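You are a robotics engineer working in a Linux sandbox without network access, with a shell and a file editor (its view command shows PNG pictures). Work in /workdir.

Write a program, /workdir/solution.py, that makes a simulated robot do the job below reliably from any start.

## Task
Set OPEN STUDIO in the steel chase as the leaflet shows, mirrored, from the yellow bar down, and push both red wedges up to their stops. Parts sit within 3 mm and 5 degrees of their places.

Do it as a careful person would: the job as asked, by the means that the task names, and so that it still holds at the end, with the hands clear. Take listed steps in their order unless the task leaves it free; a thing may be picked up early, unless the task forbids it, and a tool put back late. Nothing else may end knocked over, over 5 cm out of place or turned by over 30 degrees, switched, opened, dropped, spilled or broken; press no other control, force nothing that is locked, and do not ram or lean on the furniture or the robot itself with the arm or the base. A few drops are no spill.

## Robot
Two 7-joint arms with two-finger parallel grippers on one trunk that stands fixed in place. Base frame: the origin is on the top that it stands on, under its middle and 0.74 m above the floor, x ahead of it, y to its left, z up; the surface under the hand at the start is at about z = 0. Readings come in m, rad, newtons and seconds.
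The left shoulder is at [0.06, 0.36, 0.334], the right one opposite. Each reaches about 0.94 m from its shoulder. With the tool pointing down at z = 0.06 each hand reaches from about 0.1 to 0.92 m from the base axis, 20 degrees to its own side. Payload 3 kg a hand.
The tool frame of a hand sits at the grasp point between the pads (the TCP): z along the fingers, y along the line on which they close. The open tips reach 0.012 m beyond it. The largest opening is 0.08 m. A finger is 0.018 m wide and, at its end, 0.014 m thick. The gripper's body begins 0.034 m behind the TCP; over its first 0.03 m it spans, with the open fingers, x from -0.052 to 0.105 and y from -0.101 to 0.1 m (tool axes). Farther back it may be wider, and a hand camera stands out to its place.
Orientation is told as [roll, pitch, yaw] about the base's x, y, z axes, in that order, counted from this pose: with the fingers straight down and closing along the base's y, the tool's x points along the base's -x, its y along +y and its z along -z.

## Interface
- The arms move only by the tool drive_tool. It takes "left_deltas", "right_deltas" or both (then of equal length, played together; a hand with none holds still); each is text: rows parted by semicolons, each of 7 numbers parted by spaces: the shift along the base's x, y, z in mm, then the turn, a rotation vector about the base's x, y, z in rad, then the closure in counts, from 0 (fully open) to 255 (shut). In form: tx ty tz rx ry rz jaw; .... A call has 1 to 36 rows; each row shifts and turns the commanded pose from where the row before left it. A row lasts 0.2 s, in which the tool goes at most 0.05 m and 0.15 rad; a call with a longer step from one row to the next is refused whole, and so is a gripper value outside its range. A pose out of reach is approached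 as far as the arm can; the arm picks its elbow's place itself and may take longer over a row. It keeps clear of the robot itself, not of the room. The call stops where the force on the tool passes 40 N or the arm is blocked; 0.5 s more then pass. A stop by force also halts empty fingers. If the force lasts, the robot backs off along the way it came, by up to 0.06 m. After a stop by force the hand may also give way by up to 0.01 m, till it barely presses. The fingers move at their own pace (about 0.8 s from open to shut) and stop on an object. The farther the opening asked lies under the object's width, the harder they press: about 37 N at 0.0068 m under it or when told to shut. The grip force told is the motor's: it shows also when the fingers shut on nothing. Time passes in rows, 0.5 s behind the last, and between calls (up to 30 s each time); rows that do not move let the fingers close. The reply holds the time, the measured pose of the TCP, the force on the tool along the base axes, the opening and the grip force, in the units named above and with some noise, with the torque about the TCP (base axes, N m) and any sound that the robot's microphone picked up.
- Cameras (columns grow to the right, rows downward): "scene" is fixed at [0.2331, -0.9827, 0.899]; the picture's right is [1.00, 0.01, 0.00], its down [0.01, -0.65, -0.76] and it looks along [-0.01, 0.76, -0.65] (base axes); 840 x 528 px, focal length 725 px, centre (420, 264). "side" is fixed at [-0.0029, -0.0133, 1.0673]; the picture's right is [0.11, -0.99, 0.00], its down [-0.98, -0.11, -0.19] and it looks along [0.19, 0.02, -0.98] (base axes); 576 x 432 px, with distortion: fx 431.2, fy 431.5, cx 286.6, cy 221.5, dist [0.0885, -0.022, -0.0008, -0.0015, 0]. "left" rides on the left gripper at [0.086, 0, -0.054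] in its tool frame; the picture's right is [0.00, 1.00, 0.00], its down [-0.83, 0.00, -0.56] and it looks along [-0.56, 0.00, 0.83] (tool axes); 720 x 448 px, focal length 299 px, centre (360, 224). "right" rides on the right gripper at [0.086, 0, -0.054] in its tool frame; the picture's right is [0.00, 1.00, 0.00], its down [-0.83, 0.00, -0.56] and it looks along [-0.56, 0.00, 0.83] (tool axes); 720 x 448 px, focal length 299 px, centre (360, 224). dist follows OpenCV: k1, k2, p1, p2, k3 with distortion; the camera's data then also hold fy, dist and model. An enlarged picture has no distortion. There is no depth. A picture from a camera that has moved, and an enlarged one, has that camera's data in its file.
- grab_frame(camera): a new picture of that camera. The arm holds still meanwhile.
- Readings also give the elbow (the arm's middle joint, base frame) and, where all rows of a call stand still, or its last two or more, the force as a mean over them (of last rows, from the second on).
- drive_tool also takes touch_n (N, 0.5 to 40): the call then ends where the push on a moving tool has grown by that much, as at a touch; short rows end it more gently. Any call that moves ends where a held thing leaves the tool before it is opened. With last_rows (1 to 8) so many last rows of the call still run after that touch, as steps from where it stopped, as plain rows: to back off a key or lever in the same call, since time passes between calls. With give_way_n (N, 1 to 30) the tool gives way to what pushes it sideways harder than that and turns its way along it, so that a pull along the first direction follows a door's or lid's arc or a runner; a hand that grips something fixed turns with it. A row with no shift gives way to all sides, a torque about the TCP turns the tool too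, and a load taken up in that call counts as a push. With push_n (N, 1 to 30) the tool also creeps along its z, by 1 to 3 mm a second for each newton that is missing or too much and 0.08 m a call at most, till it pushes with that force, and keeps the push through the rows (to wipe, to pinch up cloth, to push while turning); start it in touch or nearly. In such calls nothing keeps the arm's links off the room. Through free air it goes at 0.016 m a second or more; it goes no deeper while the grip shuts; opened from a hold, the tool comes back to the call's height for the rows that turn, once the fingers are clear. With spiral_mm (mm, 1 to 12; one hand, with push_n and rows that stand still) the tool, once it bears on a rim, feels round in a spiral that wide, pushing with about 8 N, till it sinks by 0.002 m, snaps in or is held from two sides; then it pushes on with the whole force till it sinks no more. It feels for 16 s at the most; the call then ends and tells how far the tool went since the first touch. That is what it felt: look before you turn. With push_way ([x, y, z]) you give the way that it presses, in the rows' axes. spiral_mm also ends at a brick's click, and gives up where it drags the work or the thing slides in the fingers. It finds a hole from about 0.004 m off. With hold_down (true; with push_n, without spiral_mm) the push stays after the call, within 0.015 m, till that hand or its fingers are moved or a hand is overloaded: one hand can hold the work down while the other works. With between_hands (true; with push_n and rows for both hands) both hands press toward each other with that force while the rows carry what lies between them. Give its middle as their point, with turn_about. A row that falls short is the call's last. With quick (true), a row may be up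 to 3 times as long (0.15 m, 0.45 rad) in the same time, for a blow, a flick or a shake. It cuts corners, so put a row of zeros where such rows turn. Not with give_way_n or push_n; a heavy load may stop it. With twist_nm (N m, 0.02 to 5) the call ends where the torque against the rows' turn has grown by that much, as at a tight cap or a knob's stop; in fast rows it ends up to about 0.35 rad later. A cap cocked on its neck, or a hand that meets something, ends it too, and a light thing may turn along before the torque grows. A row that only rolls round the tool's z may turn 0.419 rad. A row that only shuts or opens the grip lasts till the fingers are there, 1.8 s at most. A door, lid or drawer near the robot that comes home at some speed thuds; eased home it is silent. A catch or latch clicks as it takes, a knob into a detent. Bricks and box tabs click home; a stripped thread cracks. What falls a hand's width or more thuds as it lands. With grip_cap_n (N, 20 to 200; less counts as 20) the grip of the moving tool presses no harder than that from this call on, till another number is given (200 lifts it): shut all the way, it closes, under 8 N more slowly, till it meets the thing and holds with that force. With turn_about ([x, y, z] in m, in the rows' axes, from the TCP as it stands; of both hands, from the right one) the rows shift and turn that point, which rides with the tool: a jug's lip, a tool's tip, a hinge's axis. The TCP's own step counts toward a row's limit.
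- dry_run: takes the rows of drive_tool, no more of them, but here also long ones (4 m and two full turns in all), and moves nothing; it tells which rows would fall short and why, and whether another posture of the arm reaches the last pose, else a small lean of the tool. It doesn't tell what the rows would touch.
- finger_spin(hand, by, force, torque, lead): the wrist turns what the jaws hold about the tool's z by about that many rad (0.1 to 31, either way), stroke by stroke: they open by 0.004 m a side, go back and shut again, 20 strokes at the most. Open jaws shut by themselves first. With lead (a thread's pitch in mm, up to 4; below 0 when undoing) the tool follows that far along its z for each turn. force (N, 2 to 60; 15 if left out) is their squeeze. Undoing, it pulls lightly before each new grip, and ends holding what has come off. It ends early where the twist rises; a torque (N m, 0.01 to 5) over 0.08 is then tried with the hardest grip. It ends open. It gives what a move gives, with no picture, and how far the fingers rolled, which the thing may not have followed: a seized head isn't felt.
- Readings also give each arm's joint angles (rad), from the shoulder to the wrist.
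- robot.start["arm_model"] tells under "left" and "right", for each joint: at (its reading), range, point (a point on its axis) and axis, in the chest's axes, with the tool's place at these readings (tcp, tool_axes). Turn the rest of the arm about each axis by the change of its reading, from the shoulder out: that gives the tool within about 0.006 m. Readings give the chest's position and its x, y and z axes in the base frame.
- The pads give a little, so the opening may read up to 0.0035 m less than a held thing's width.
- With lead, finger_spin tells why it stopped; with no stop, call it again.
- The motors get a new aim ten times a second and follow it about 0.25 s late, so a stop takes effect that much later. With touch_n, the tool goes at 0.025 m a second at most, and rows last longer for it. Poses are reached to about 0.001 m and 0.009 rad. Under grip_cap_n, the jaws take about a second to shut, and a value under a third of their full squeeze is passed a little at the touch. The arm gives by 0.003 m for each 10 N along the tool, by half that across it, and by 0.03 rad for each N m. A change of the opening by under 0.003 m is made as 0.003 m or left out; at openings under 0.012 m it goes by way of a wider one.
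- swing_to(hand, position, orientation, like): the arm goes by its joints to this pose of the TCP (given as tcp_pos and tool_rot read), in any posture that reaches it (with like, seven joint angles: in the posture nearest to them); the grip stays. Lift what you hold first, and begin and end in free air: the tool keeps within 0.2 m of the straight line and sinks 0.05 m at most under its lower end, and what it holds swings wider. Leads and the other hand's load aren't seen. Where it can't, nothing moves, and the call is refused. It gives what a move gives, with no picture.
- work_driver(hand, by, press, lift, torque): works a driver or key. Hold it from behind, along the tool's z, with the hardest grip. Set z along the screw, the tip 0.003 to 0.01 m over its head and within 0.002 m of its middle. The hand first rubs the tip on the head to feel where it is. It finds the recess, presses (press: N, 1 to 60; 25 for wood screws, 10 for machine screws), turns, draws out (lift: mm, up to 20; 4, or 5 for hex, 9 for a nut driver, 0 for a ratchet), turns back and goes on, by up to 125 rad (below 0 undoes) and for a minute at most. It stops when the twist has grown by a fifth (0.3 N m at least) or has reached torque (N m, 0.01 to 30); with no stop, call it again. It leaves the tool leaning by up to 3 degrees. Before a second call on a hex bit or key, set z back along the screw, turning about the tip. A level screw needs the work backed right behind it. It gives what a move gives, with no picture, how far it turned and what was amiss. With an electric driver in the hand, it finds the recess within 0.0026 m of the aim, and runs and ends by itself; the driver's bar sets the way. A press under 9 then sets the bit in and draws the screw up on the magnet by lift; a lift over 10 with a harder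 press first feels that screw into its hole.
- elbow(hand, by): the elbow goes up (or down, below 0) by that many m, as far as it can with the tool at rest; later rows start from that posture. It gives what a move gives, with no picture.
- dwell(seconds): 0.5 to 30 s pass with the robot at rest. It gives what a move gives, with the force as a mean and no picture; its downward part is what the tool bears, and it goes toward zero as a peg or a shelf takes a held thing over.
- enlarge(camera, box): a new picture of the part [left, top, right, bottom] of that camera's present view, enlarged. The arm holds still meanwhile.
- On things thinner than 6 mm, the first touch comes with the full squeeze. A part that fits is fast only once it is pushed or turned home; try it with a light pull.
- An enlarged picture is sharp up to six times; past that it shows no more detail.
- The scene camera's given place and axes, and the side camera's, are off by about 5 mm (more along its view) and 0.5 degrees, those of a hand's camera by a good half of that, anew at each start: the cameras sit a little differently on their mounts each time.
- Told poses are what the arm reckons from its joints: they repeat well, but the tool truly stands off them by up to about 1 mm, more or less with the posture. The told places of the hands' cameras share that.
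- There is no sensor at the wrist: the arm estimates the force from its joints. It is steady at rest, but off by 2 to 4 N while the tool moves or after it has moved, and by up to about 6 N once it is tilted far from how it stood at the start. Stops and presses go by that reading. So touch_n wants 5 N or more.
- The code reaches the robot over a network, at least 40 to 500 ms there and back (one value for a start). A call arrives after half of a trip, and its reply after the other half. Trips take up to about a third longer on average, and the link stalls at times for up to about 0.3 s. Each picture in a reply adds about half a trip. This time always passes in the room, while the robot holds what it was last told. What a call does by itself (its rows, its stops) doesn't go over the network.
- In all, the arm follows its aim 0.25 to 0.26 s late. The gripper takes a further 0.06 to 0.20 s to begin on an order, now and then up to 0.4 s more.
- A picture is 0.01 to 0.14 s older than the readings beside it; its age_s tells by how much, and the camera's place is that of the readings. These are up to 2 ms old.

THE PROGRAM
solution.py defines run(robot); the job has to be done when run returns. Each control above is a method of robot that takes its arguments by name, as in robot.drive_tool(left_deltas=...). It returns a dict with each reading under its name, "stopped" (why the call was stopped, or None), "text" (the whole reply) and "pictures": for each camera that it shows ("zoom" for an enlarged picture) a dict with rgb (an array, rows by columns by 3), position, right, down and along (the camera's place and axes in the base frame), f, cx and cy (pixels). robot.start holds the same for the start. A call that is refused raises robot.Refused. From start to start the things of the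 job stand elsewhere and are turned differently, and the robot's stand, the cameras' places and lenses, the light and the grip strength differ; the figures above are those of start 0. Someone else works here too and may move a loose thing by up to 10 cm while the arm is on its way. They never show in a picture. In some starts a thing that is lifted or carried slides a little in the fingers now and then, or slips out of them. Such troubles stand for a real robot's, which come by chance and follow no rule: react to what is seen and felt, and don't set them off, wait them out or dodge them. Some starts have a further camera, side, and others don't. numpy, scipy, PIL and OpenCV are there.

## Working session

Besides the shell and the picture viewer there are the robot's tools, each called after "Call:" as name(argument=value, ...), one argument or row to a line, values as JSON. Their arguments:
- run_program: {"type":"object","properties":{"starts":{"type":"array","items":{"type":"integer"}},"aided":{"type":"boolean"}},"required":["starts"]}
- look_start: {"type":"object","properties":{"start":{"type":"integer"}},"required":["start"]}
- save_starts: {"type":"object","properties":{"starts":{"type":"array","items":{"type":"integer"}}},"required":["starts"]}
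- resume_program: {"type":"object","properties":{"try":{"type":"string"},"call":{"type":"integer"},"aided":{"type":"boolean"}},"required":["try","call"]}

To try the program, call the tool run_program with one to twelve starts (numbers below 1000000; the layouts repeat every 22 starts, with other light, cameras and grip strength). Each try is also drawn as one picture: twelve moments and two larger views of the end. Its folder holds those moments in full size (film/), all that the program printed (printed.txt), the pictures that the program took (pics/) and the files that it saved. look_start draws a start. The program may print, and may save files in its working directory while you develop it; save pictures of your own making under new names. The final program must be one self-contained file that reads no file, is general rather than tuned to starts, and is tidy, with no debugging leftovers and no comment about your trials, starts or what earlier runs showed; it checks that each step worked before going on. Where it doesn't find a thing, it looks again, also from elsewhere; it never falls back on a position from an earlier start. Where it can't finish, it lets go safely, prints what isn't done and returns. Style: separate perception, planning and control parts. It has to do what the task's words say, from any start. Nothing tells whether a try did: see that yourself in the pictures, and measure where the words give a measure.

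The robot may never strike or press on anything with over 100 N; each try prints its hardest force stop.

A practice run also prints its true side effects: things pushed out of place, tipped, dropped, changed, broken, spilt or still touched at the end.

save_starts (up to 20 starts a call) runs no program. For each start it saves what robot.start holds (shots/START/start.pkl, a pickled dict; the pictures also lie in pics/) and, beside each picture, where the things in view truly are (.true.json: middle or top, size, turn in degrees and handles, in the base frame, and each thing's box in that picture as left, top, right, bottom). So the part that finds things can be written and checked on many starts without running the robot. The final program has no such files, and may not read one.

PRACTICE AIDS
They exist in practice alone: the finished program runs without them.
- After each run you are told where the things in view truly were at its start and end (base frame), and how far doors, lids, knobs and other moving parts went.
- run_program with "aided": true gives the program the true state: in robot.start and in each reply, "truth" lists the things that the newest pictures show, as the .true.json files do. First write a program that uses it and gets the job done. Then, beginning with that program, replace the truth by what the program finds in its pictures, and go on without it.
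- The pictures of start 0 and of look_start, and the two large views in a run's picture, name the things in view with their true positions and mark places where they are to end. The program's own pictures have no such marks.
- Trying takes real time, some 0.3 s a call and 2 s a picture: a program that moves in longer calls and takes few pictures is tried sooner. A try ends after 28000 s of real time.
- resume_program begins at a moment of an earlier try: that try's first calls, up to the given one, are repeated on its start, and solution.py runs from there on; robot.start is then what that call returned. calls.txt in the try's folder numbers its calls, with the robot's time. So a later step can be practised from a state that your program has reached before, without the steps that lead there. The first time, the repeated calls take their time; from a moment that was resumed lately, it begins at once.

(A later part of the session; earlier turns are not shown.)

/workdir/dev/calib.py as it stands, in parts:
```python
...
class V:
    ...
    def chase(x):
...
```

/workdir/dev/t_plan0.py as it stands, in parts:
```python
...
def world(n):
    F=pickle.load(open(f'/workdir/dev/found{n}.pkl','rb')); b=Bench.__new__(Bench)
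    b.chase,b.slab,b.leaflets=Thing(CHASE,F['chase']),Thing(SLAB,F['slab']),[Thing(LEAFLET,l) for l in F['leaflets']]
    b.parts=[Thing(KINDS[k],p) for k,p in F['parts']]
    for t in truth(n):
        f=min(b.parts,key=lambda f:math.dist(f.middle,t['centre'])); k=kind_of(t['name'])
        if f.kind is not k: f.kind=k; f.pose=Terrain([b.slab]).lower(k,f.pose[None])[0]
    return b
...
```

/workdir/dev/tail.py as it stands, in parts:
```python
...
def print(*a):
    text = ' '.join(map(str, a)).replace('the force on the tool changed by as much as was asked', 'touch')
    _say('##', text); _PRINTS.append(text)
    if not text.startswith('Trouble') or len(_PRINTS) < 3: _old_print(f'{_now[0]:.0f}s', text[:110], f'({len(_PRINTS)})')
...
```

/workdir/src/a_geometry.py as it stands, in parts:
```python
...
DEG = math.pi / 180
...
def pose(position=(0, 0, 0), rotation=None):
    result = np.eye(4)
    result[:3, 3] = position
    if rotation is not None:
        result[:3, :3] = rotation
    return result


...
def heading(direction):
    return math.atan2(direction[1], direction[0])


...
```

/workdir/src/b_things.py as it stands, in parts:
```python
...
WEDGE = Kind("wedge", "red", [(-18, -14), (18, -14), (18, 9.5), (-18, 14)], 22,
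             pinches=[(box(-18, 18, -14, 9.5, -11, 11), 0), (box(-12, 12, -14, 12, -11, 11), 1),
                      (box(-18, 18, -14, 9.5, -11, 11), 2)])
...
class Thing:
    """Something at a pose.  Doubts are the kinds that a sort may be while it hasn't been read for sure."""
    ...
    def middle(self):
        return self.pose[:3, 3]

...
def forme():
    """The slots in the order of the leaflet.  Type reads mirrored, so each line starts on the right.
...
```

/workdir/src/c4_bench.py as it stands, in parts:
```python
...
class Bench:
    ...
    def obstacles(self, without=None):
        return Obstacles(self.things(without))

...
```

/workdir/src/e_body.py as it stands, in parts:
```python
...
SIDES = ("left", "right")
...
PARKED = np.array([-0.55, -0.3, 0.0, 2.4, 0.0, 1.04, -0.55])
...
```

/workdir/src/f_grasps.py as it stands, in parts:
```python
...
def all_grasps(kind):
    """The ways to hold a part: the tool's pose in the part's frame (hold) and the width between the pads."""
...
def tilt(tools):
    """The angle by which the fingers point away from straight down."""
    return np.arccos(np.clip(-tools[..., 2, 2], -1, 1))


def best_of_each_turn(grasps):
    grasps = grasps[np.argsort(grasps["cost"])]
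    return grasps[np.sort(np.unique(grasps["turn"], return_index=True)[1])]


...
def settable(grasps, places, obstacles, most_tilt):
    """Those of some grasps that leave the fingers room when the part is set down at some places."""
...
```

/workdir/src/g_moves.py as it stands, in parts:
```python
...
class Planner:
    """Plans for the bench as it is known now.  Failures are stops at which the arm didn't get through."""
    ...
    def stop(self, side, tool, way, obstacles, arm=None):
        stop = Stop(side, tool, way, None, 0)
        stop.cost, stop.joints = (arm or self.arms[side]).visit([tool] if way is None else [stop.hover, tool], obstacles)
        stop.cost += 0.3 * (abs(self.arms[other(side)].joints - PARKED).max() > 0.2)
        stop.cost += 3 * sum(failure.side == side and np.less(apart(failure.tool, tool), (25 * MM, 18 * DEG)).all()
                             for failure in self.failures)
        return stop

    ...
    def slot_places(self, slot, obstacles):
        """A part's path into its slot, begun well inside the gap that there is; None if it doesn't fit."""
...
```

```bash
cd /workdir && cat src/i_job.py | head -250
```

```text
# =====================================================================================
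# The job: look, choose the next step from what is known, do it and look again.
# =====================================================================================

CLEAR_OF_FINGERS = (0.155, 0, 0.845, 0.69)
SNUG, TOLERABLE = np.array([1.8 * MM, 0.9 * MM, 2.5 * DEG]), np.array([4 * MM, 2.2 * MM, 4 * DEG])
MOST_IDLE_STEPS, MOST_SEARCHES, MOST_PUSHES, DEAR = 45, 6, 4, 10


class Stuck(Exception):
    """There is no way to go on."""


def overhead(x, y, z, yaw, pitch):
    """The pose of a hand that has its camera at a place."""
    rotation = rot(Z, yaw) @ rot(Y, pitch) @ DOWN
    return pose((x, y, z) - rotation @ CAMERA_MOUNT[:3, 3], rotation)


@dataclass(eq=False)
class Load:
    """A part in a hand, with its pose in the tool's frame."""
    side: str
    part: Thing
    width: float


class Compositor:
    def __init__(self, robot):
        self.hands, self.slots = Hands(robot), forme()
        self.bench = self.load = self.unclear = None
        self.failures, self.pushes, self.detours, self.drags = [], Counter(), Counter(), Counter()
        self.searches, self.glances, self.checked = 0, 0, False

    @property
    def planner(self):
        return Planner(self.bench, self.hands.joints(), self.failures)

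    # Getting about

    def arm(self, side):
        joints = self.hands.joints()
        return Arm(side, joints[side], joints[other(side)])

    def swing(self, side, tool, goal):
        """Bring a hand to a pose and posture on a way that is clear."""
        arm, load = self.arm(side), self.load.part if self.load and self.load.side == side else None
        surroundings = self.bench.obstacles(), self.hands.opening(side), load
        if abs(goal - arm.joints) @ EFFORT < 0.1 and apart(self.hands.tool(side), tool)[0] < 0.1 \
                and arm.passes(np.linspace(arm.joints, goal, 12), *surroundings):
            return self.hands.drive(side, (tool, FAST))
        route = arm.route(goal, *surroundings)
        if not route:
            here = self.hands.tool(side)
            self.hands.drive(side, (shifted(here, max(0.0, 0.2 - here[2, 3]) * Z), FAST), (shifted(here, to_open_air(here)), FAST))
            route = self.arm(side).route(goal, *surroundings)
        if not route:
            raise OutOfReach(f"there is no clear way for the {side} hand")
        for via in route:
            end = tool if via is goal else arm.tools(via)[0]
            try:
                self.hands.swing(side, end, via)
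            except Refused:
                way = arm.tools(np.linspace(self.hands.joints()[side], via, 12))
                self.hands.drive(side, *[(frame, FAST) for frame in (*way[1:-1], end)])

    def park(self, side):
        if abs(self.hands.joints()[side] - PARKED).max() > 0.2:
            self.swing(side, link_frames(side, PARKED)[-1, 0], PARKED)

    def travel(self, stop, alone=True):
        if alone:
            self.park(other(stop.side))
        with self.noting_failure(stop):
            self.swing(stop.side, stop.hover, stop.joints)

    @contextlib.contextmanager
    def noting_failure(self, stop):
        try:
            yield
        except Trouble:
            self.failures.append(stop)
            raise

    @contextlib.contextmanager
    def visiting(self, stop):
        """Bring the hand near its stop, and back out to hover whatever happens there."""
        near, hover = retreat(stop.tool, stop.way)
        try:
            with self.noting_failure(stop):
                self.hands.drive(stop.side, (hover, FAST), (near, FAST))
                yield
        finally:
            here = self.hands.tool(stop.side)
            depth = np.clip((near[:3, 3] - here[:3, 3]) @ stop.way, 0, SIDESTEP)
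            if here[2, 3] < hover[2, 3] - 5 * MM:
                out = shifted(here, depth * stop.way)
                self.hands.drive(stop.side, (shifted(here, min(depth, 10 * MM) * stop.way), 5 * MM), (out, FAST / 2),
                                 (shifted(out, (hover[2, 3] - out[2, 3]) * Z), FAST))

    # Looking

    def scan(self):
        """Views of the whole bench, from both hands side by side."""
        for side in SIDES:
            if self.bench:
                self.park(side)
            self.hands.grip(side, WIDE_OPEN)
        views = []
        for number in range(4):
            x, pitch = ((0.42, 0.64), (0.29, 0.40))[(number + self.searches // 2) % 2]
            self.hands.drive_both({side: overhead(x, y - 0.13 * number, 0.46, 0, pitch) for side, y in zip(SIDES, (0.5, -0.02))})
            views += [self.hands.view(side, CLEAR_OF_FINGERS) for side in SIDES]
        return views

    def look(self, target, azimuth, zenith, distance, part=(0, 0, 1, 1)):
        """A list that holds a view of a point from about some direction, if a hand can get there."""
        for _ in range(3):
            with contextlib.suppress(Trouble):
                if stop := self.planner.outlook(target, azimuth, zenith, distance):
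                    self.travel(stop)
                    self.hands.grip(stop.side, WIDE_OPEN)
                    return [self.hands.view(stop.side, part)]
        return []

    def calibrate(self, views):
        """Look at the chase from two sides with each hand, to learn how the cameras sit on their mounts."""
        views = list(views)
        for side, sign in zip(SIDES, (1, -1)):
            for aside, yaw, pitch in ((0.1, -1.5, 0.1), (-0.03, 1.3, 0.3)):
                tool = overhead(*self.bench.chase.middle[:2] + (0, sign * aside), 0.26, sign * yaw, pitch)
                with contextlib.suppress(Trouble):
                    if stop := cheapest([self.planner.stop(side, tool, None, self.bench.obstacles())]):
                        self.travel(stop)
                        views.append(self.hands.view(side))
        self.bench = Bench(find_chase(views) or self.bench.chase, views)

    def search(self):
        """Find what is missing: by turns from high above and from nearby, each time from another side."""
        self.searches += 1
        if self.searches > MOST_SEARCHES:
            raise Stuck("not everything was found")
        if self.bench and self.searches % 2 == 0:
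            views = [view for y in self.bench.slab.middle[1] + np.array([0.36, 0.12, -0.12, -0.36])
                     for view in self.look(np.array([0.3, y, 0]), self.searches * 60 * DEG, 15 * DEG, 0.33)]
        else:
            views = self.scan()
        if not self.bench and (chase := find_chase(views)):
            self.bench = Bench(chase, views)
            self.calibrate(views)
        if self.bench and views:
            self.bench.revise(views)

    def look_around(self):
        """After a trouble, see anew what lies near the place of it."""
        target, swerve = np.append(self.unclear[:2], SLAB_TOP), (0, 35, -35)[self.glances % 3]
        self.unclear, self.glances = None, self.glances + 1
        if views := [view for azimuth in (70, -70) for view in self.look(target, (azimuth + swerve) * DEG, 25 * DEG, 0.27)]:
            self.bench.revise(views)

    def inspect(self, part):
        """Read a part from two sides, since its face may not point up."""
        axis = part.pose[:3, 1] if abs(part.pose[2, 1]) < 0.7 else part.pose[:3, 0]
        views = [view for aside in (90 * DEG, -90 * DEG)
                 for view in self.look(part.middle, heading(axis) + aside, 42 * DEG, 0.17, (0.2, 0.2, 0.8, 0.8))]
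        if views and not self.bench.refit(views, part, part.doubts or ALL_KINDS):
            self.unclear = part.middle
        part.doubts, part.inspected = (), True
        if not self.bench.doubtful() and self.bench.twins():
            misread = min(self.bench.twins(), key=lambda twin: twin.clarity)
            self.bench.parts.remove(misread)
            self.unclear = misread.middle

    def check_chase(self, view, screens=(), pushed=None, before=None):
        """Measure the chase and the parts in it; one that was just pushed may still lie where it did before."""
        if not self.bench.follow_chase([view], screens):
            raise Trouble("the chase isn't where it was")
        for slot, part in zip(self.slots, self.seated()):
            if part and not self.bench.follow([view], part, screens, [self.bench.home(part, slot), *[before] * (part is pushed)]):
                raise Trouble(f"the {part.kind.name} in the chase isn't where it was")

    def check_grip(self):
        if not self.hands.holds(self.load.side, self.load.width):
            raise Trouble(f"the {self.load.part.kind.name} has slipped")

    def check_load(self, view):
        """Measure how the load sits in the hand, and tell where it is."""
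        self.check_grip()
        part = find_in_hand(view, self.load.part)
        if not part:
            raise Trouble(f"the {self.load.part.kind.name} doesn't show in the hand")
        self.load.part = part
        return Thing(part.kind, view.tool @ part.pose)

    # Handling

    def pick(self, move):
        part, grasp, side = move.part, move.grasp, move.pick.side
        self.unclear = part.middle
        self.travel(move.pick)
        self.hands.grip(side, WIDE_OPEN)
        kind, before = part.kind, part.pose
        reading = self.bench.refit([self.hands.view(side)], part)
        if not reading:
            raise Trouble(f"the {kind.name} isn't where it was")
        if kind.glyph and part.pose[2, 2] > 0.7 and not part.inspected and min(reading.legibility, reading.edges) < 0.6:
            part.doubts = ALL_KINDS
        stop, opening = replace(move.pick, tool=part.pose @ grasp["aim"]), grasp["width"] + grasp["slack"]
        if part.doubts or not np.less(apart(before, part.pose), (12 * MM, 10 * DEG)).all() \
                or self.bench.obstacles(part).hand_room(stop.tool[None], opening)[0] < 0.7 * MM:
            self.unclear = None
            return False
        self.hands.grip(side, opening)
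        with self.visiting(stop):
            self.hands.feel(side, 2 * MM, (shifted(stop.tool, 8 * MM * stop.way), EASY), (stop.tool, GENTLE))
            self.hands.grip(side, 0)
            if not self.hands.holds(side, grasp["width"]):
                self.hands.grip(side, max(opening, self.hands.opening(side) + PICK_SLACK))
                raise Trouble(f"the {kind.name} wasn't gripped as planned")
            gripped = stop.tool @ inverse(grasp["hold"])
            self.bench.parts.remove(part)
            self.load = Load(side, Thing(kind, inverse(self.hands.tool(side)) @ gripped), grasp["width"])
        return True

    def lower(self, stop, leeway, further=()):
        """Set the load down at a stop, move it through further poses of the tool, and let go of it."""
        side = stop.side
        with self.visiting(stop):
            self.hands.feel(side, leeway, (shifted(stop.tool, 27 * MM * stop.way), EASY), (stop.tool, GENTLE))
            for tool in further:
                self.hands.feel(side, leeway, (tool, 0.75 * GENTLE))
            self.check_grip()
            part = Thing(self.load.part.kind, self.hands.tool(side) @ self.load.part.pose)
            self.hands.grip(side, self.load.width + RELEASE_SLACK)
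            part.pose = levelled(part.pose)
            ground = self.bench.chase.middle[2] if self.bench.in_chase(part) else Terrain([self.bench.slab]).under(part.middle[None, None])[0, 0]
            part.pose = shifted(part.pose, (ground - part.corners[:, 2].min()) * Z)
            self.bench.parts.append(part)
            self.load = None
        return part

    def path_in(self, stop, slot):
        """Look at the load and the chase, and tell the poses of the tool that set the one into the other."""
        view = self.hands.view(stop.side)
        held = self.check_load(view)
        self.check_chase(view, [held])
        obstacles = self.bench.obstacles()
        places = self.planner.slot_places(slot, obstacles)
        if not places:
            raise Trouble(f"there is no room for the {slot.kind.name}")
```

```bash
cd /workdir && cat src/i_job.py | tail -n +251; cat src/h_control.py
```

```text
        tools = np.array([shifted(aligned(slot.kind, place, held.pose), 0.3 * MM * Z) @ inverse(self.load.part.pose) for place in places])
        if obstacles.hand_room(tools, self.load.width + RELEASE_SLACK).min() < -0.5 * MM or apart(tools[0], stop.tool)[1] > 25 * DEG:
            raise Trouble(f"the {slot.kind.name} sits badly in the hand")
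        return tools

    def set_in(self, stop, slot):
        """Carry the load to the chase and set it into its slot; where it catches, try a little to either side."""
        self.unclear = self.bench.chase.middle
        self.travel(stop)
        for aside in (0, -0.9 * MM, 0.9 * MM):
            first, *further = shifted(self.path_in(stop, slot), aside * self.bench.chase.pose[:3, int(slot.kind is WEDGE)])
            with contextlib.suppress(Blocked):
                self.lower(replace(stop, tool=first), 4 * MM, further)
                self.pushes[slot], self.failures = 0, []
                return self.check_chase(self.hands.view(stop.side))
        raise Trouble(f"the {slot.kind.name} doesn't go in")

    def lay_down(self, stop):
        """Carry the load to an open place and lay it there."""
        place, self.unclear = stop.tool @ self.load.part.pose, stop.tool[:3, 3]
        self.travel(stop)
        self.check_grip()
        with contextlib.suppress(Trouble):
            self.check_load(self.hands.view(stop.side))
        tool = place @ inverse(self.load.part.pose)
        if self.bench.obstacles().hand_room(tool[None], self.load.width + RELEASE_SLACK)[0] < 0.5 * MM:
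            raise Trouble(f"the {self.load.part.kind.name} sits badly in the hand")
        part = self.lower(replace(stop, tool=shifted(tool, 0.3 * MM * Z)), 12 * MM)
        if not self.bench.refit([self.hands.view(stop.side)], part):
            raise Trouble(f"the {part.kind.name} isn't where it was laid")

    def hand_over(self, move):
        """Pass the load to the other hand."""
        giver, taker, grasp = move.put.side, move.relay.pick.side, move.relay.grasp
        self.travel(move.put)
        held = self.check_load(self.hands.view(giver))
        self.hands.grip(taker, grasp["width"] + 2 * PICK_SLACK)
        self.travel(move.relay.pick, alone=False)
        tool = held.pose @ grasp["hold"]
        with self.visiting(replace(move.relay.pick, tool=tool)):
            self.hands.feel(taker, 2 * MM, (tool, GENTLE))
            self.hands.grip(taker, 0)
            if not self.hands.holds(taker, grasp["width"]):
                self.hands.grip(taker, WIDE_OPEN)
                raise Trouble(f"the {taker} hand didn't get the {held.kind.name}")
            self.load = Load(taker, Thing(held.kind, inverse(self.hands.tool(taker)) @ held.pose), grasp["width"])
            self.hands.grip(giver, WIDE_OPEN)
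            self.hands.drive(giver, (self.hands.tool(giver) @ pose(-HOVER * Z), FAST / 2))

    def drag(self, part):
        """Bear on a part that is hard to grip and drag it to where there is more room; False if that can't be done."""
        if not (plan := self.planner.drag(part)):
            return False
        (stop, shift), self.unclear = plan, part.middle
        self.drags[part.kind] += 1
        self.hands.grip(stop.side, 0)
        self.travel(stop)
        with self.visiting(stop):
            self.hands.feel(stop.side, 6 * MM, (shifted(stop.tool, 6 * MM * Z), EASY), (shifted(stop.tool, -3 * MM * Z), MM))
            bearing = shifted(self.hands.tool(stop.side), -1.5 * MM * Z)
            self.hands.drive(stop.side, (bearing, MM), (shifted(bearing, shift), EASY))
        part.pose = shifted(part.pose, shift)
        return True

    def fetch(self, parts, slot):
        """Bring one of some parts a move nearer to its slot, or out of the chase if there is none."""
        move = cheapest(self.planner.fetching(part, slot, self.detours[part.kind]) for part in parts)
        if (not move or move.cost > DEAR * (1 + self.drags[parts[0].kind])) and self.drag(parts[0]):
            return
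        if not move:
            raise Stuck(f"there is no way to take the {parts[0].kind.name}")
        if self.pick(move):
            self.detours[move.part.kind] += bool(move.detour)
            if move.relay:
                self.hand_over(move)
            elif move.slot:
                self.set_in(move.put, slot)
            else:
                self.lay_down(move.put)
        self.unclear = None

    def put_aside(self):
        """Lay down what a hand still holds after a handover or a trouble."""
        load, unclear = self.load, self.unclear
        stop = self.planner.laying_load(load.side, load.part, load.width, self.hands.tool(load.side)[:3, 3])
        if not stop:
            raise Stuck(f"there is no place for the {load.part.kind.name}")
        self.lay_down(stop)
        self.unclear = unclear

    def let_go(self):
        """As a last resort, lower the load where it is until it touches, and open the hand."""
        side, tool = self.load.side, self.hands.tool(self.load.side)
        with contextlib.suppress(Trouble):
            self.hands.drive(side, (shifted(tool, -tool[2, 3] * Z), GENTLE), touch=TOUCH)
        self.hands.grip(side, self.load.width + RELEASE_SLACK)
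        self.load = None
        self.hands.drive(side, (tool, FAST / 2))

    def push(self, part, slot, axis):
        """Push a part home along an axis of the chase; the stroke is measured from right above its start."""
        self.pushes[slot] += 1
        for measured in (False, True):
            if not (plan := self.planner.push(part, slot, axis)):
                return
            (stop, stroke), self.unclear = plan, part.middle
            self.hands.grip(stop.side, 0)
            self.travel(stop)
            if not measured:
                self.check_chase(self.hands.view(stop.side))
                self.unclear = None
        way, goal, end = unit(stroke), self.bench.home(part, slot), shifted(stop.tool, stroke)
        with self.visiting(stop):
            self.hands.feel(stop.side, 1.5 * MM, (shifted(stop.tool, 8 * MM * Z), EASY), (stop.tool, GENTLE))
            with contextlib.suppress(Blocked):
                self.hands.feel(stop.side, 3 * MM, (shifted(end, -3 * MM * way), EASY), (end, MM), touch=TOUCH + 2)
            short = max(0, (end - self.hands.tool(stop.side))[:3, 3] @ way - PUSH_OVERSHOOT)
            self.hands.drive(stop.side, (shifted(self.hands.tool(stop.side), -PUSH_GAP * way), EASY))
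        before, part.pose = part.pose, pose(part.middle + max(0, (goal[:3, 3] - part.middle) @ way - short) * way, goal[:3, :3])
        self.check_chase(self.hands.view(stop.side), pushed=part, before=before)
        self.unclear = None

    # Deciding

    def shortfall(self, slot, part, tolerance):
        """The axis of the chase along which a seated part still has to be pushed, or None."""
        x, y, _, _, _, angle = self.bench.offset(part, slot)
        if slot.kind is WEDGE:
            return 0 if -x > tolerance[1] else None
        if -y > tolerance[1] or abs(angle) > tolerance[2]:
            return 1
        return 0 if slot.packed and -x > tolerance[0] else None

    def seated(self):
        return [self.bench.seated(slot) for slot in self.slots] if self.bench else [None] * len(self.slots)

    def fill(self, slot):
        """Bring the part for an empty slot nearer to it, after clearing the chase of strays."""
        seated = self.seated()
        loose = [part for part in self.bench.parts if part not in seated]
        strays = [part for part in loose if self.bench.in_chase(part)]
        parts = [part for part in strays or loose if part.kind is slot.kind]
        if parts:
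            self.fetch(parts, slot)
        elif strays:
            self.fetch(strays, None)
        else:
            self.search()

    def compose(self):
        """Work on the first slot that isn't in order; False if they all are."""
        seated = self.seated()
        for number, (slot, part) in enumerate(zip(self.slots, seated)):
            if not part:
                self.checked = False
                self.fill(slot)
                return True
            fresh = self.pushes[slot] < 2 and not any(seated[number + 1:])
            axis = self.shortfall(slot, part, SNUG if fresh else TOLERABLE)
            if axis is not None and self.pushes[slot] < MOST_PUSHES:
                self.checked = False
                self.push(part, slot, axis)
                return True
        return False

    def step(self):
        """Do the next thing that needs doing; False when nothing is left."""
        if self.load and not self.hands.holds(self.load.side, self.load.width):
            self.unclear, self.load = self.hands.tool(self.load.side)[:3, 3], None
        if not self.bench:
            self.search()
        elif self.load:
            self.put_aside()
        elif self.unclear is not None:
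            self.look_around()
        elif doubtful := self.bench.doubtful():
            self.inspect(doubtful[0])
        elif self.bench.missing() and self.searches < 2:
            self.search()
        else:
            self.searches *= bool(self.bench.missing())
            if not self.compose():
                if self.checked:
                    return False
                self.unclear, self.checked = self.bench.chase.middle, True
        return True

    def work(self):
        most_seated = idle_steps = 0
        while idle_steps < MOST_IDLE_STEPS:
            try:
                if not self.step():
                    return
            except Trouble as trouble:
                print(f"Trouble: {trouble}; trying again.")
            count = sum(map(bool, self.seated()))
            most_seated, idle_steps = max(count, most_seated), 0 if count > most_seated else idle_steps + 1
        raise Stuck("the work doesn't get on")

    def finish(self):
        """Let go safely, take the hands clear and tell what isn't done."""
        for release in (self.put_aside, self.let_go):
            with contextlib.suppress(Trouble, Stuck):
                if self.load and self.hands.holds(self.load.side, self.load.width):
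                    release()
        for side in SIDES if self.bench else ():
            with contextlib.suppress(Trouble):
                self.park(side)
        undone = [slot.kind.name for slot, part in zip(self.slots, self.seated())
                  if not part or self.shortfall(slot, part, TOLERABLE) is not None]
        print(f"Not in place: {', '.join(undone)}." if undone else "OPEN STUDIO is set and both wedges are at their stops.")


def run(robot):
    compositor = Compositor(robot)
    try:
        compositor.work()
    except Stuck as reason:
        print(f"Giving up: {reason}.")
    compositor.finish()
# =====================================================================================
# Control: the robot's calls, each checked.
# =====================================================================================

FAST, EASY, GENTLE = 40 * MM, 4 * MM, 2 * MM
TOUCH = 7


class Trouble(Exception):
    """A step didn't go as planned."""


class Blocked(Trouble):
    """The hand met something."""


class OutOfReach(Trouble):
    """The arm didn't get to where it was sent."""


class Refused(OutOfReach):
    """The robot wouldn't begin a swing."""


class Hands:
    """The two hands.  Rows count from the commanded poses, which are kept as aims."""

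    def __init__(self, robot):
        self.robot, self.state = robot, robot.start
        self.cameras = {side: Camera() for side in SIDES}
        self.jaws = {side: 0 for side in SIDES}
        self.aims = {side: self.tool(side) for side in SIDES}

    def tool(self, side):
        return pose(self.state[f"{side}_tcp_pos"], Rotation.from_euler("xyz", self.state[f"{side}_tool_rot"]).as_matrix() @ DOWN)

    def joints(self):
        return {side: np.array(self.state[f"{side}_joint angles"]) for side in SIDES}

    def opening(self, side):
        return self.state[f"{side}_grip_width"]

    def holds(self, side, width):
        return width - 4.5 * MM < self.opening(side) < width + 2 * MM

    def send(self, steps, **options):
        """Play the steps that are given for each hand, unless the robot cuts them short."""
        for first in range(0, max(map(len, steps.values())), 36):
            rows = {f"{side}_deltas": ";".join(" ".join(f"{value:.5f}" for value in (*step[:3] / MM, *step[3:])) + f" {self.jaws[side]}"
                                                for step in side_steps[first:first + 36]) for side, side_steps in steps.items()}
            self.state = self.robot.drive_tool(**rows, **options)
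            if self.state["stopped"]:
                return

    def check_arrival(self, side, goal, stopped):
        self.aims[side] = self.tool(side)
        if stopped:
            raise Blocked(f"the {side} hand was stopped: {stopped.split(';')[0]}")
        distance, angle = apart(self.tool(side), goal)
        if distance > 4 * MM or angle > 3 * DEG:
            raise OutOfReach(f"the {side} hand stopped {distance / MM:.0f} mm and {angle / DEG:.0f} degrees short")
        self.aims[side] = goal

    def drive(self, side, *legs, touch=None):
        """Go straight from pose to pose; each leg is a goal and the length of the steps to it."""
        corners, steps = [self.aims[side], *[goal for goal, _ in legs]], []
        for start, (goal, length) in zip(corners, legs):
            distance, angle = apart(start, goal)
            count = max(1, math.ceil(distance / length), math.ceil(angle / 0.14))
            steps += [difference(start, goal) / count] * count
        self.send({side: steps}, **({"touch_n": touch} if touch else {}))
        try:
            self.check_arrival(side, corners[-1], self.state["stopped"])
        except Blocked:
            if touch:
                self.aims[side] = nearest_on_way(corners, self.tool(side)[:3, 3])
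            raise

    def feel(self, side, leeway, *legs, touch=TOUCH):
        """Drive on until a touch.  It is a trouble if that comes early, and again at a second try."""
        for last_try in (False, True):
            try:
                return self.drive(side, *legs, touch=touch)
            except Blocked:
                if apart(self.tool(side), legs[-1][0])[0] < leeway:
                    return None
                if last_try:
                    raise
                legs = legs[-1:]

    def drive_both(self, goals):
        spans = np.max([apart(self.aims[side], goal) for side, goal in goals.items()], 0)
        count = max(1, math.ceil(spans[0] / 0.048), math.ceil(spans[1] / 0.14))
        self.send({side: [difference(self.aims[side], goal) / count] * count for side, goal in goals.items()})
        self.aims = {side: self.tool(side) for side in SIDES}
        if self.state["stopped"]:
            raise Blocked(f"the hands were stopped: {self.state['stopped']}")

    def swing(self, side, tool, joints):
        angles = Rotation.from_matrix(tool[:3, :3] @ DOWN).as_euler("xyz")
        try:
            self.state = self.robot.swing_to(hand=side, position=tool[:3, 3].tolist(), orientation=angles.tolist(), like=joints.tolist())
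        except self.robot.Refused as refusal:
            raise Refused(f"a swing of the {side} arm was refused: {refusal}") from None
        self.check_arrival(side, tool, self.state["stopped"])

    def grip(self, side, opening):
        jaw = round(255 * (1 - min(opening / WIDE_OPEN, 1)))
        if jaw != self.jaws[side]:
            self.jaws[side] = jaw
            self.send({side: [np.zeros(6)]})

    def view(self, side, part=(0, 0, 1, 1)):
        """A picture from a hand's camera, or of a part of it (left, top, right and bottom, as shares)."""
        height, width = self.robot.start["pictures"][side]["rgb"].shape[:2]
        box = [round(share * size) for share, size in zip(part, (width, height) * 2)]
        picture = self.robot.enlarge(camera=side, box=box)["pictures"]["zoom"]
        return View(picture, self.cameras[side], self.tool(side)[:3, 3], self.opening(side))
```

```bash
cd /workdir && export OMP_NUM_THREADS=1 && python3 dev/t_plan0.py 2 2>&1 | tail -12 | cut -c1-220; cat src/c4_bench.py
```

```text
I:setr2.4t0/0v1v3 0.6s [  0.  -21.4   4.9] 0.012 [ 0.9   0.83  0.33  1.5  -0.32  0.87 -1.53] [ 0.9   0.52  0.35  2.05 -0.29  0.62  1.45]
   push 0.2s left 5.4 [  0.  -37.   16.4] [-1. -0.  0.] v1
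O:setr3.4t10/10v1v1 0.5s [-0.5  0.   8.3] 0.05 [ 0.64  1.19  0.89  1.22 -0.93  0.96 -3.12] [ 0.56  0.59  0.66  2.05 -0.57  0.51 -3.12]
   push 0.1s left 5.6 [-0.  42.5 16.4] [ 0.  1. -0.] v1
foo:setr3.5t0/0 0.6s [ -7.2 -14.5  10.6] 0.0145 [ 0.9  -0.01  0.07  2.89  0.    0.27  0.97] [ 1.25  0.4   0.    2.2  -0.    0.54  1.26]
wed:setr2.0t0/0 0.3s [ 0.  -2.3 17.2] 0.036000000000000004 [ 0.64  0.24 -0.02  2.45  0.01  0.45 -0.09] [ 1.18  0.31  0.06  2.31 -0.03  0.52  1.26]
   push 0.1s right 1.4 [-35.5  -0.   16.8] [-1. -0.  0.] 
wed:detr2.6t12/30 1.9s [-1.4 -1.   9.6] 0.026000000000000002 [ 0.63 -0.06 -0.15  2.9  -0.05  0.52 -0.71] [ 1.11  0.35 -0.09  2.23 -0.07  1.07 -0.14]
wed:detr4.2t20/20 2.2s [-0.9 -1.   9.8] 0.026000000000000002 [ 1.04  0.26 -0.04  2.37 -0.08  0.85 -0.14] [0.87 0.26 0.09 2.38 0.1  0.84 0.2 ]
wed:setl6.4t0/0 6.3s [ 0.  -2.3 17.2] 0.036000000000000004 [ 0.92  0.13  0.06  2.63 -0.02  0.39  0.1 ] [-0.62  0.25  1.52  2.78  2.49 -0.42 -1.63]
   push 0.1s left 4.8 [-30.   -0.   16.7] [-0. -1. -0.] v1
2 23s/6 T:detl3.9t40/40 I:detl3.6t40/40 wed:detr2.6t12/30 wed:detr4.2t20/20 wed:setl6.4t0/0
# =====================================================================================
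# Perception: what is known of the bench, and how new pictures bring it up to date.
# =====================================================================================

CLOSE_REACHES = (3, 2, 1.5, 1, 0.7)


def find_in_hand(view, load):
    """Fit a held part (its pose is in the tool's frame); it may have slid or turned between the pads."""
    views, guesses = [view.within(view.tool)], []
    for x, z, angle in [(0, 0, 0), *itertools.product((0, -5, 5), (0, -4, 4, 8), (0, -12, 12))]:
        guess = Thing(load.kind, pose([x * MM, 0, z * MM], rot(Y, angle * DEG)) @ load.pose)
        fit(views, {guess: spread((3, 0.7, 3), (1, 8, 1)) if guesses else spread((1.5, 0.7, 0.7), (1, 2, 1))}, CLOSE_REACHES)
        guesses.append(((agreement(views, guess) or 0) - 0.1 * bool(guesses), guess))
        if guesses[0][0] > 0.74:
            break
    share, guess = max(guesses, key=lambda guess: guess[0])
    return guess if share > 0.45 else None


class Bench:
    """The slab, the chase, the leaflet and the parts."""

    def __init__(self, chase, views):
        self.chase, self.slab = chase, find_slab(views, chase)
        self.leaflets = [leaflet for leaflet in [find_leaflet(views, self.slab)] if leaflet]
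        self.parts = []

    def things(self, without=None):
        return [Thing(TABLE), Thing(ROBOT_FEET), Thing(MAST), self.slab, self.chase, *self.leaflets,
                *[part for part in self.parts if part is not without]]

    def obstacles(self, without=None):
        return Obstacles(self.things(without))

    def missing(self):
        """The kinds of the parts that aren't accounted for."""
        return tuple(STOCK - Counter(part.kind for part in self.parts if not part.doubts))

    def twins(self):
        """The loose parts of the kinds of which there seem to be too many."""
        surplus = Counter(part.kind for part in self.parts) - STOCK
        return [part for part in self.parts if part.kind in surplus and not self.in_chase(part)]

    def doubtful(self):
        """The parts that want a closer look."""
        return [part for part in self.parts if part.doubts] or [twin for twin in self.twins() if not twin.inspected]

    def in_chase(self, part):
        return (abs(apply(inverse(self.chase.pose), part.middle)[:2]) < (CHASE_WIDTH / 2 + 0.02, CHASE_LENGTH / 2 + 0.02)).all()

    def home(self, part, slot):
        return aligned(part.kind, self.chase.pose @ slot.home, part.pose)

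    def offset(self, part, slot):
        """The shift and turn of a part from its home in a slot, in the chase's axes."""
        return difference(slot.home, aligned(part.kind, inverse(self.chase.pose) @ part.pose, slot.home))

    def seated(self, slot):
        """The part that lies flat in a slot, or on its way from the entry to it."""
        run = np.minimum(slot.path[0][:3, 3] - slot.home[:3, 3], 0)
        for part in self.parts:
            if part.kind is slot.kind:
                offset = self.offset(part, slot)
                shift = offset[:3] - np.clip(offset[:3], run, 0)
                if (abs(shift) < np.array([7, 12, 3]) * MM).all() and (abs(offset[3:]) < np.array([6, 6, 14]) * DEG).all():
                    return part
        return None

    def move_chase(self, frame):
        for part in filter(self.in_chase, self.parts):
            part.pose = frame @ inverse(self.chase.pose) @ part.pose
        self.chase.pose = frame

    def follow_chase(self, views, screens=()):
        """Fit the chase, which lies loose, to some close views; False if it isn't about where it was."""
        screens, guesses = [*screens, *self.parts], []
        for reaches, handicap in ((CLOSE_REACHES[2:], 0), ((4, *CLOSE_REACHES), 0.06)):
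            guess = Thing(CHASE, pose([*self.chase.middle[:2], CHASE_FLOOR], rot(Z, heading(self.chase.pose[:, 0]))))
            fit(views, {guess: spread((reaches[0], reaches[0], 0.7), (0.1, 0.1, reaches[0]))}, reaches, screens)
            guesses.append(((agreement(views, guess, screens) or 0) - handicap, guess))
        share, guess = max(guesses, key=lambda guess: guess[0])
        if share > 0.42:
            self.move_chase(guess.pose)
        return share > 0.42

    def follow(self, views, part, screens=(), elsewhere=()):
        """Fit a part that lies as it did, or at one of some other poses; False if it doesn't show there."""
        screens = [self.chase, *screens, *[near for near in self.parts if near is not part and math.dist(near.middle, part.middle) < 0.13]]
        views = [view for view in views if view.commands(part.middle)]
        guesses = [Thing(part.kind, frame) for frame in (part.pose, *[far for far in elsewhere if apart(far, part.pose)[0] > 2.5 * MM])]
        for guess in guesses:
            fit(views, {guess: spread((1.5, 1.5, 0.2), (0.1, 0.1, 3))}, CLOSE_REACHES[1:], screens)
        shares = [agreement(views, guess, screens) for guess in guesses]
        if None in shares:
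            return True
        if max(shares) > 0.4:
            part.pose = guesses[np.argmax(shares)].pose
        return max(shares) > 0.4

    def refit(self, views, part, kinds=()):
        """Read a part anew about where it was; None if it is gone.

        It may also be of any of some other kinds, and then the missing kinds are the likelier ones.
        """
        search = Search(views, self, kinds or [part.kind], part)
        same = search.polished(part.kind, part.pose)
        lacking = [kind for kind in self.missing() if kind in kinds and kind.colour == part.kind.colour]
        rivals = search.rival_readings(same.thing) if kinds or not same.beyond_doubt else []
        rivals += search.identify(part.kind.colour, part.middle[:2]) if kinds or same.edges < 0.65 else []
        rivals += [reading for kind in lacking for reading in search.readings([kind], [same.thing.pose])]
        best = max([same, *rivals], key=lambda reading: reading.merit + 0.1 * (reading.thing.kind in lacking) + 0.05 * (reading is same))
        if best.edges < 0.5 or best.fill < 0.15:
            self.parts.remove(part)
            return None
        part.kind, part.pose = best.thing.kind, aligned(best.thing.kind, best.thing.pose, part.pose)
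        part.clarity = best.edges + best.legibility
        return best

    def revise(self, views):
        """Check all that some wide views show well, and seek the missing parts in them."""
        if any(view.commands(self.chase.middle) for view in views) and not self.follow_chase(views):
            for chase in filter(None, map(spot_chase, views)):
                self.move_chase(chase.pose)
            self.follow_chase(views)
        unseen = [part for part in self.parts if not self.follow(views, part)]
        unseen = [part for part in unseen if not self.refit([view for view in views if view.commands(part.middle)], part)]
        if self.missing():
            self.parts += Search(views, self, self.missing()).discover()
        self.parts += [part for part in unseen if part.kind in self.missing() and self.follow(views, part)]
```

```bash
cd /workdir && cat src/e_body.py
```

```text
def lattice(x0, x1, y0, y1, z0, z1, pitch):
    """Points on the surface of a box, all given in millimetres."""
    spans = [np.linspace(a, b, 1 + math.ceil(abs(b - a) / pitch)) for a, b in ((x0, x1), (y0, y1), (z0, z1))]
    points = np.stack(np.meshgrid(*spans), -1).reshape(-1, 3)
    return points[((points == (x0, y0, z0)) | (points == (x1, y1, z1))).any(1)] * MM


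def beads(start, end, radius):
    """A capsule, given in millimetres, as a string of balls (x, y, z, radius)."""
    count = 2 + int(math.dist(start, end) / 35)
    return np.column_stack([np.linspace(start, end, count), np.full(count, radius)]) * MM


def gap(first, second):
    """The least distance between two stacks of sets of balls."""
    distances = np.linalg.norm(first[..., :, None, :3] - second[..., None, :, :3], axis=-1)
    return (distances - first[..., :, None, 3] - second[..., None, :, 3]).min((-1, -2))


# The hand in the tool's frame: the shut fingers, and the body with its camera.
WIDE_OPEN, FINGER_TIP, FINGER_THICKNESS = 80 * MM, 12 * MM, 14.5 * MM
FINGER = np.vstack([lattice(-9, 9, 0, 14.5, -7, 12, 6.5), lattice(-10, 10, 2, 20, -16, -12, 7),
                    lattice(-10.5, 10.5, 2, 27, -34, -22, 9)])
FINGERS, FINGER_SIDES = np.vstack([FINGER, FINGER * (1, -1, 1)]), np.repeat([Y, -Y], len(FINGER), 0)
PALM = np.vstack([lattice(-20, 20, -101, 101, -90, -34, 14), lattice(-31, 31, -55, 55, -100, -46, 16),
                  lattice(-52, -27, -16, 16, -84, -46, 13), lattice(72, 96, -22, 22, -74, -46, 12),
                  lattice(90, 106, -22, 22, -84, -62, 12), lattice(30, 90, -12, 12, -100, -78, 15)])
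DOWN = np.diag([-1.0, 1.0, -1.0])

# Each arm as balls, by the number of the frame that they ride on.
UPPER_LINKS = [(0, beads((0, 0, -300), (0, 0, -60), 60)), (0, beads((0, -70, 0), (0, 70, 0), 60)),
               (1, beads((0, 0, 0), (0, 0, 240), 58))]
MIDDLE_LINKS = [(3, beads((0, -55, 0), (0, 55, 0), 58)), (4, beads((0, 0, -300), (0, 0, -200), 58))]
WRIST_LINKS = [(4, beads((0, 75, -170), (0, 85, -20), 35)), (5, beads((0, -35, 0), (0, 70, 0), 50)),
               (7, beads((0, 0, -250), (0, 0, -125), 46)), (7, beads((0, -45, -130), (0, 45, -130), 32))]
HAND_LINKS = [(7, np.vstack([beads((0, -75, -75), (0, 75, -75), 28), beads((0, -82, -52), (0, 82, -52), 22),
                             beads((-35, 0, -65), (-35, 0, -65), 24), beads((45, 0, -85), (90, 0, -66), 24),
                             beads((0, -42, -20), (0, 42, -20), 15), beads((0, -36, 0), (0, 36, 0), 12)]))]
STAND = np.vstack([beads((-20, y, 20), (55, y, 20), 78) for y in (-360, 360)])


def posed_balls(frames, links):
    """The balls of some links for a stack of postures (n x balls x 4)."""
    return np.hstack([np.dstack([carried(frames[number], balls[:, :3]), np.tile(balls[:, 3], (frames.shape[1], 1))])
                      for number, balls in links])


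class Obstacles:
    """Things that a hand or its load could touch, and how much room they leave (3 cm at the most)."""
    HORIZON = 30 * MM

    def __init__(self, things):
        self.solids = []
        for thing in things:
            for solid in thing.kind.solids:
                corners, normals = apply(thing.pose, solid.corners), solid.normals @ thing.pose[:3, :3].T
                self.solids.append((np.float32(normals), np.float32(solid.offsets + normals @ thing.middle)[:, None],
                                    corners.min(0), corners.max(0)))

    def room(self, points, radii=0.0):
        """For each set in a stack of sets of points (or balls): its least distance."""
        flat, reach = np.ascontiguousarray(points.reshape(-1, 3).T), self.HORIZON + np.max(radii)
        least = np.full(flat.shape[1], reach, np.float32)
        lowest, highest = flat.min(1, initial=9), flat.max(1, initial=-9)
        for normals, offsets, low, high in self.solids:
            if (low - reach < highest).all() and (high + reach > lowest).all():
                near = np.flatnonzero((flat[2] < high[2] + reach) & (flat[0] > low[0] - reach) & (flat[0] < high[0] + reach)
                                      & (flat[1] > low[1] - reach) & (flat[1] < high[1] + reach))
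                least[near] = np.minimum(least[near], (normals @ flat[:, near] - offsets).max(0))
        return (least.reshape(points.shape[:-1]) - radii).min(-1)

    def hand_room(self, tools, openings):
        """For a stack of tool poses: the room round the hand."""
        spans = np.broadcast_to(openings, len(tools))[:, None, None] / 2
        room = self.room(carried(tools, FINGERS + FINGER_SIDES * spans))
        clear = room > -MM
        room[clear] = np.minimum(room[clear], self.room(carried(tools[clear], PALM)) - 1.5 * MM)
        return room

    def part_room(self, kind, poses):
        return self.room(carried(poses, kind.frame_points))


ROBOT_GUARD = Obstacles([Thing(KEEP_CLEAR)])
SIDES = ("left", "right")
HOME_POSTURE = np.array([0.4, 0.0, 0.0, 2.3, 0.0, 0.85, -0.6])
PARKED = np.array([-0.55, -0.3, 0.0, 2.4, 0.0, 1.04, -0.55])
EFFORT = np.array([0.07, 0.1, 0.07, 0.1, 0.15, 0.1, 0.06])


def other(side):
    return SIDES[side == "left"]


def to_open_air(tool):
    """The shift that takes a tool well above the slab, away from the robot and the leaflet."""
    return (0.36, np.clip(tool[1, 3], -0.3, 0.3), 0.3) - tool[:3, 3]


def strain(joints):
    """How awkward postures are: near the ends of the joints' ranges, or with the arm wrung."""
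    margins = np.minimum(joints - JOINT_LOW, JOINT_HIGH - joints)
    return (6 * (np.maximum(0.35 - margins, 0) ** 2).sum(-1) + np.clip(0.3 - joints[..., 5], 0, 0.5)
            + (joints - HOME_POSTURE) ** 2 @ [0.05, 0.1, 0.15, 0, 0.15, 0.1, 0.02])


@dataclass(eq=False)
class Arm:
    """An arm as the planner sees it: its posture, and that of the other arm while this one works."""
    side: str
    joints: np.ndarray
    other_joints: np.ndarray

    def __post_init__(self):
        frames = link_frames(other(self.side), self.other_joints)
        self.others = np.vstack([STAND, posed_balls(frames, UPPER_LINKS)[0] + (0, 0, 0, 35 * MM),
                                 posed_balls(frames, MIDDLE_LINKS + WRIST_LINKS + HAND_LINKS)[0]])

    def room(self, joints, obstacles):
        """For a stack of postures: the room that the links have beyond what the robot demands."""
        frames = link_frames(self.side, joints)
        upper, middle, wrist, hand = (posed_balls(frames, links) for links in (UPPER_LINKS, MIDDLE_LINKS, WRIST_LINKS, HAND_LINKS))
        links = np.hstack([middle, wrist])
        return np.minimum.reduce([gap(wrist, upper) - 30 * MM, gap(hand, upper) - 20 * MM, gap(links, self.others) - 30 * MM,
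                                  gap(hand, self.others) - 10 * MM, obstacles.room(links[..., :3], links[0, :, 3]) - 15 * MM])

    def visit(self, tools, obstacles):
        """The cost of the best posture in which to pass some nearby poses, and that posture at the first."""
        families = [postures(self.side, tool) for tool in tools]
        if not all(map(len, families)):
            return math.inf, None
        chains = np.array([family[(abs(family - families[0][:, None]) @ EFFORT).argmin(1)] for family in families])
        jumps = (abs(chains - chains[0]) @ EFFORT).max(0)
        costs = strain(chains).max(0) + 10 * np.maximum(jumps - 0.12, 0) + abs(chains[0] - self.joints) @ EFFORT
        order = np.argsort(costs)
        for batch in (order[:12:2], order[12:150:6]):
            if len(batch):
                rooms = self.room(chains[:, batch].reshape(-1, 7), obstacles).reshape(len(tools), -1)
                for index in batch[(rooms > 0).all(0)]:
                    return costs[index], chains[0, index]
        return math.inf, None

    def tools(self, joints):
        return link_frames(self.side, joints)[-1]

    def passes(self, path, obstacles, opening, load):
        """Whether a swing through a stack of postures keeps clear of everything and near the straight way."""
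        tools = self.tools(path)
        rooms = [self.room(path, obstacles) + 12 * MM, obstacles.hand_room(tools, opening),
                 ROBOT_GUARD.hand_room(tools, WIDE_OPEN) + 8 * MM]
        if load:
            rooms.append(obstacles.part_room(load.kind, tools @ load.pose))
        places = tools[:, :3, 3]
        return (all(room.min() >= min(14 * MM, room[0] - MM, room[-1] - MM) for room in rooms)
                and places[:, 2].min() > places[[0, -1], 2].min() - 0.04
                and np.linalg.norm(places - np.linspace(places[0], places[-1], len(places)), axis=1).max() < 0.18)

    def drawn_out(self, joints, share):
        """The nearest posture with the tool drawn some way towards the open air."""
        tool = self.tools(joints)[0]
        found = postures(self.side, shifted(tool, share * to_open_air(tool)))
        return found[(abs(found - joints) @ EFFORT).argmin()] if len(found) else joints

    def route(self, goal, obstacles, opening, load):
        """The postures through which the arm can swing to a goal; None if no clear way is found."""
        def clear(*route):
            return all(self.passes(np.linspace(*leg, 30), obstacles, opening, load) for leg in zip(route, route[1:]))

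        def halved(first, last, depth):
            if clear(first, last):
                return [last]
            for share in (0.4, 0.9) if depth else ():
                via = self.drawn_out((first + last) / 2, share)
                if (head := halved(first, via, depth - 1)) and (tail := halved(via, last, depth - 1)):
                    return head + tail
            return None

        start, middle = self.joints, (self.joints + goal) / 2
        for vias in ([], [(middle, 0.25)], [(middle, 0.7)], [(start, 0.4)], [(goal, 0.4)]):
            route = [*[self.drawn_out(*via) for via in vias], goal]
            if clear(start, *route):
                return route
        for share in (0.3, 0.6, 1):
            first, last = self.drawn_out(start, share), self.drawn_out(goal, share)
            if clear(start, first) and clear(last, goal) and (route := halved(first, last, 3)):
                return [first, *route, goal]
        return None
```

```bash
cd /workdir && export OMP_NUM_THREADS=1 && cat > /tmp/w.py <<'E'
import sys; sys.path.insert(0,'/workdir/dev')
from t_plan0 import *
for n in range(22):
    b=world(n); slots=forme()
    b.parts=[Thing(s.kind,b.chase.pose@s.home) for s in slots[:-1]]
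    obs=b.obstacles(); P=Planner(b,{s:PARKED for s in SIDES},[])
    s=slots[-1]; pl=P.slot_places(s,obs)
    g=best_of_each_turn(settable(all_grasps(WEDGE),pl,obs,22*DEG))[:10]
    out=[]
    for gg in g[:4]:
        t=pl[0]@gg['hold']
        out.append(f"{gg['cost']:.1f}/{tilt(t)/DEG:.0f}/{heading(t[:3,0])/DEG:.0f}:"+','.join(f"{P.stop(side,t,Z,obs).cost:.1f}" for side in SIDES))
    print(n,b.chase.middle[:2].round(3),' '.join(out))
E
python3 /tmp/w.py; git log --oneline 2>/dev/null | head -3
```

```text
0 [0.29 0.06] 1.5/0/0:1.3,0.4 1.5/0/-180:1.3,0.5 5.6/10/-180:2.6,0.7 5.6/10/0:2.1,0.5
1 [0.29 0.16] 1.5/0/0:4.0,inf 1.5/0/-180:3.8,inf 5.6/10/0:3.6,0.5 5.6/10/-180:3.6,0.6
2 [0.29 0.16] 1.5/0/-0:3.9,inf 1.5/0/180:3.8,inf 5.6/10/180:2.7,inf 5.6/10/-0:2.8,inf
3 [ 0.3  -0.14] 1.5/0/0:0.4,1.1 1.5/0/-180:0.5,1.1 5.6/10/-180:0.7,1.9 5.6/10/0:0.5,1.6
4 [ 0.3  -0.04] 1.5/0/-0:0.6,0.6 1.5/0/180:0.7,0.6 5.6/10/-0:0.5,0.5 5.6/10/180:0.5,0.5
5 [0.29 0.01] 1.5/0/0:0.9,0.5 1.5/0/-180:0.9,0.5 5.6/10/0:0.7,0.4 5.6/10/-180:0.6,0.5
6 [0.29 0.06] 1.5/0/0:1.3,0.4 1.5/0/-180:1.3,0.5 5.6/10/-180:2.6,0.7 5.6/10/0:2.1,0.5
7 [0.29 0.06] 1.5/0/0:1.3,0.4 1.5/0/-180:1.3,0.5 5.6/10/-180:2.6,0.7 5.6/10/0:2.1,0.5
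8 [0.29 0.16] 1.5/0/-0:3.9,inf 1.5/0/180:3.8,inf 5.6/10/180:2.7,inf 5.6/10/-0:2.9,inf
9 [0.29 0.06] 1.5/0/0:1.3,0.4 1.5/0/-180:1.3,0.5 5.6/10/0:0.9,0.4 5.6/10/-180:0.8,0.5
10 [ 0.29 -0.04] 1.5/0/0:0.6,0.6 1.5/0/-180:0.7,0.6 5.6/10/-180:1.1,0.9 5.6/10/0:1.0,0.8
11 [0.29 0.16] 1.5/0/0:3.9,inf 1.5/0/-180:3.8,inf 5.6/10/0:3.6,0.5 5.6/10/-180:3.6,0.6
12 [0.29 0.16] 1.5/0/0:4.0,inf 1.5/0/-180:3.8,inf 5.6/10/-180:2.7,inf 5.6/10/0:2.9,inf
13 [0.29 0.06] 1.5/0/0:1.3,0.4 1.5/0/-180:1.3,0.5 5.6/10/-180:2.6,0.7 5.6/10/0:2.1,0.5
14 [ 0.3  -0.04] 1.5/0/-0:0.6,0.6 1.5/0/180:0.7,0.6 5.6/10/-0:0.5,0.5 5.6/10/180:0.5,0.5
15 [0.29 0.01] 1.5/0/0:0.9,0.5 1.5/0/-180:0.9,0.5 5.6/10/-0:0.7,0.4 5.6/10/180:0.6,0.5
16 [0.29 0.16] 1.5/0/-0:3.9,inf 1.5/0/180:3.8,inf 5.6/10/-0:3.6,0.5 5.6/10/180:3.6,0.9
17 [0.29 0.06] 1.5/0/-0:1.3,0.4 1.5/0/180:1.3,0.5 5.6/10/180:2.6,0.7 5.6/10/-0:2.1,0.5
18 [0.29 0.16] 1.5/0/-0:3.9,inf 1.5/0/180:3.8,inf 5.6/10/-0:3.6,0.5 5.6/10/180:3.6,0.9
19 [ 0.29 -0.04] 1.5/0/0:0.6,0.6 1.5/0/-180:0.7,0.6 5.6/10/-180:1.1,0.9 5.6/10/0:1.0,0.8
20 [0.29 0.16] 1.5/0/0:3.9,inf 1.5/0/-180:3.8,inf 5.6/10/0:3.6,0.5 5.6/10/-180:3.6,0.6
21 [0.29 0.16] 1.5/0/0:3.9,inf 1.5/0/-180:3.8,inf 5.6/10/0:3.6,0.5 5.6/10/-180:3.6,0.6
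```

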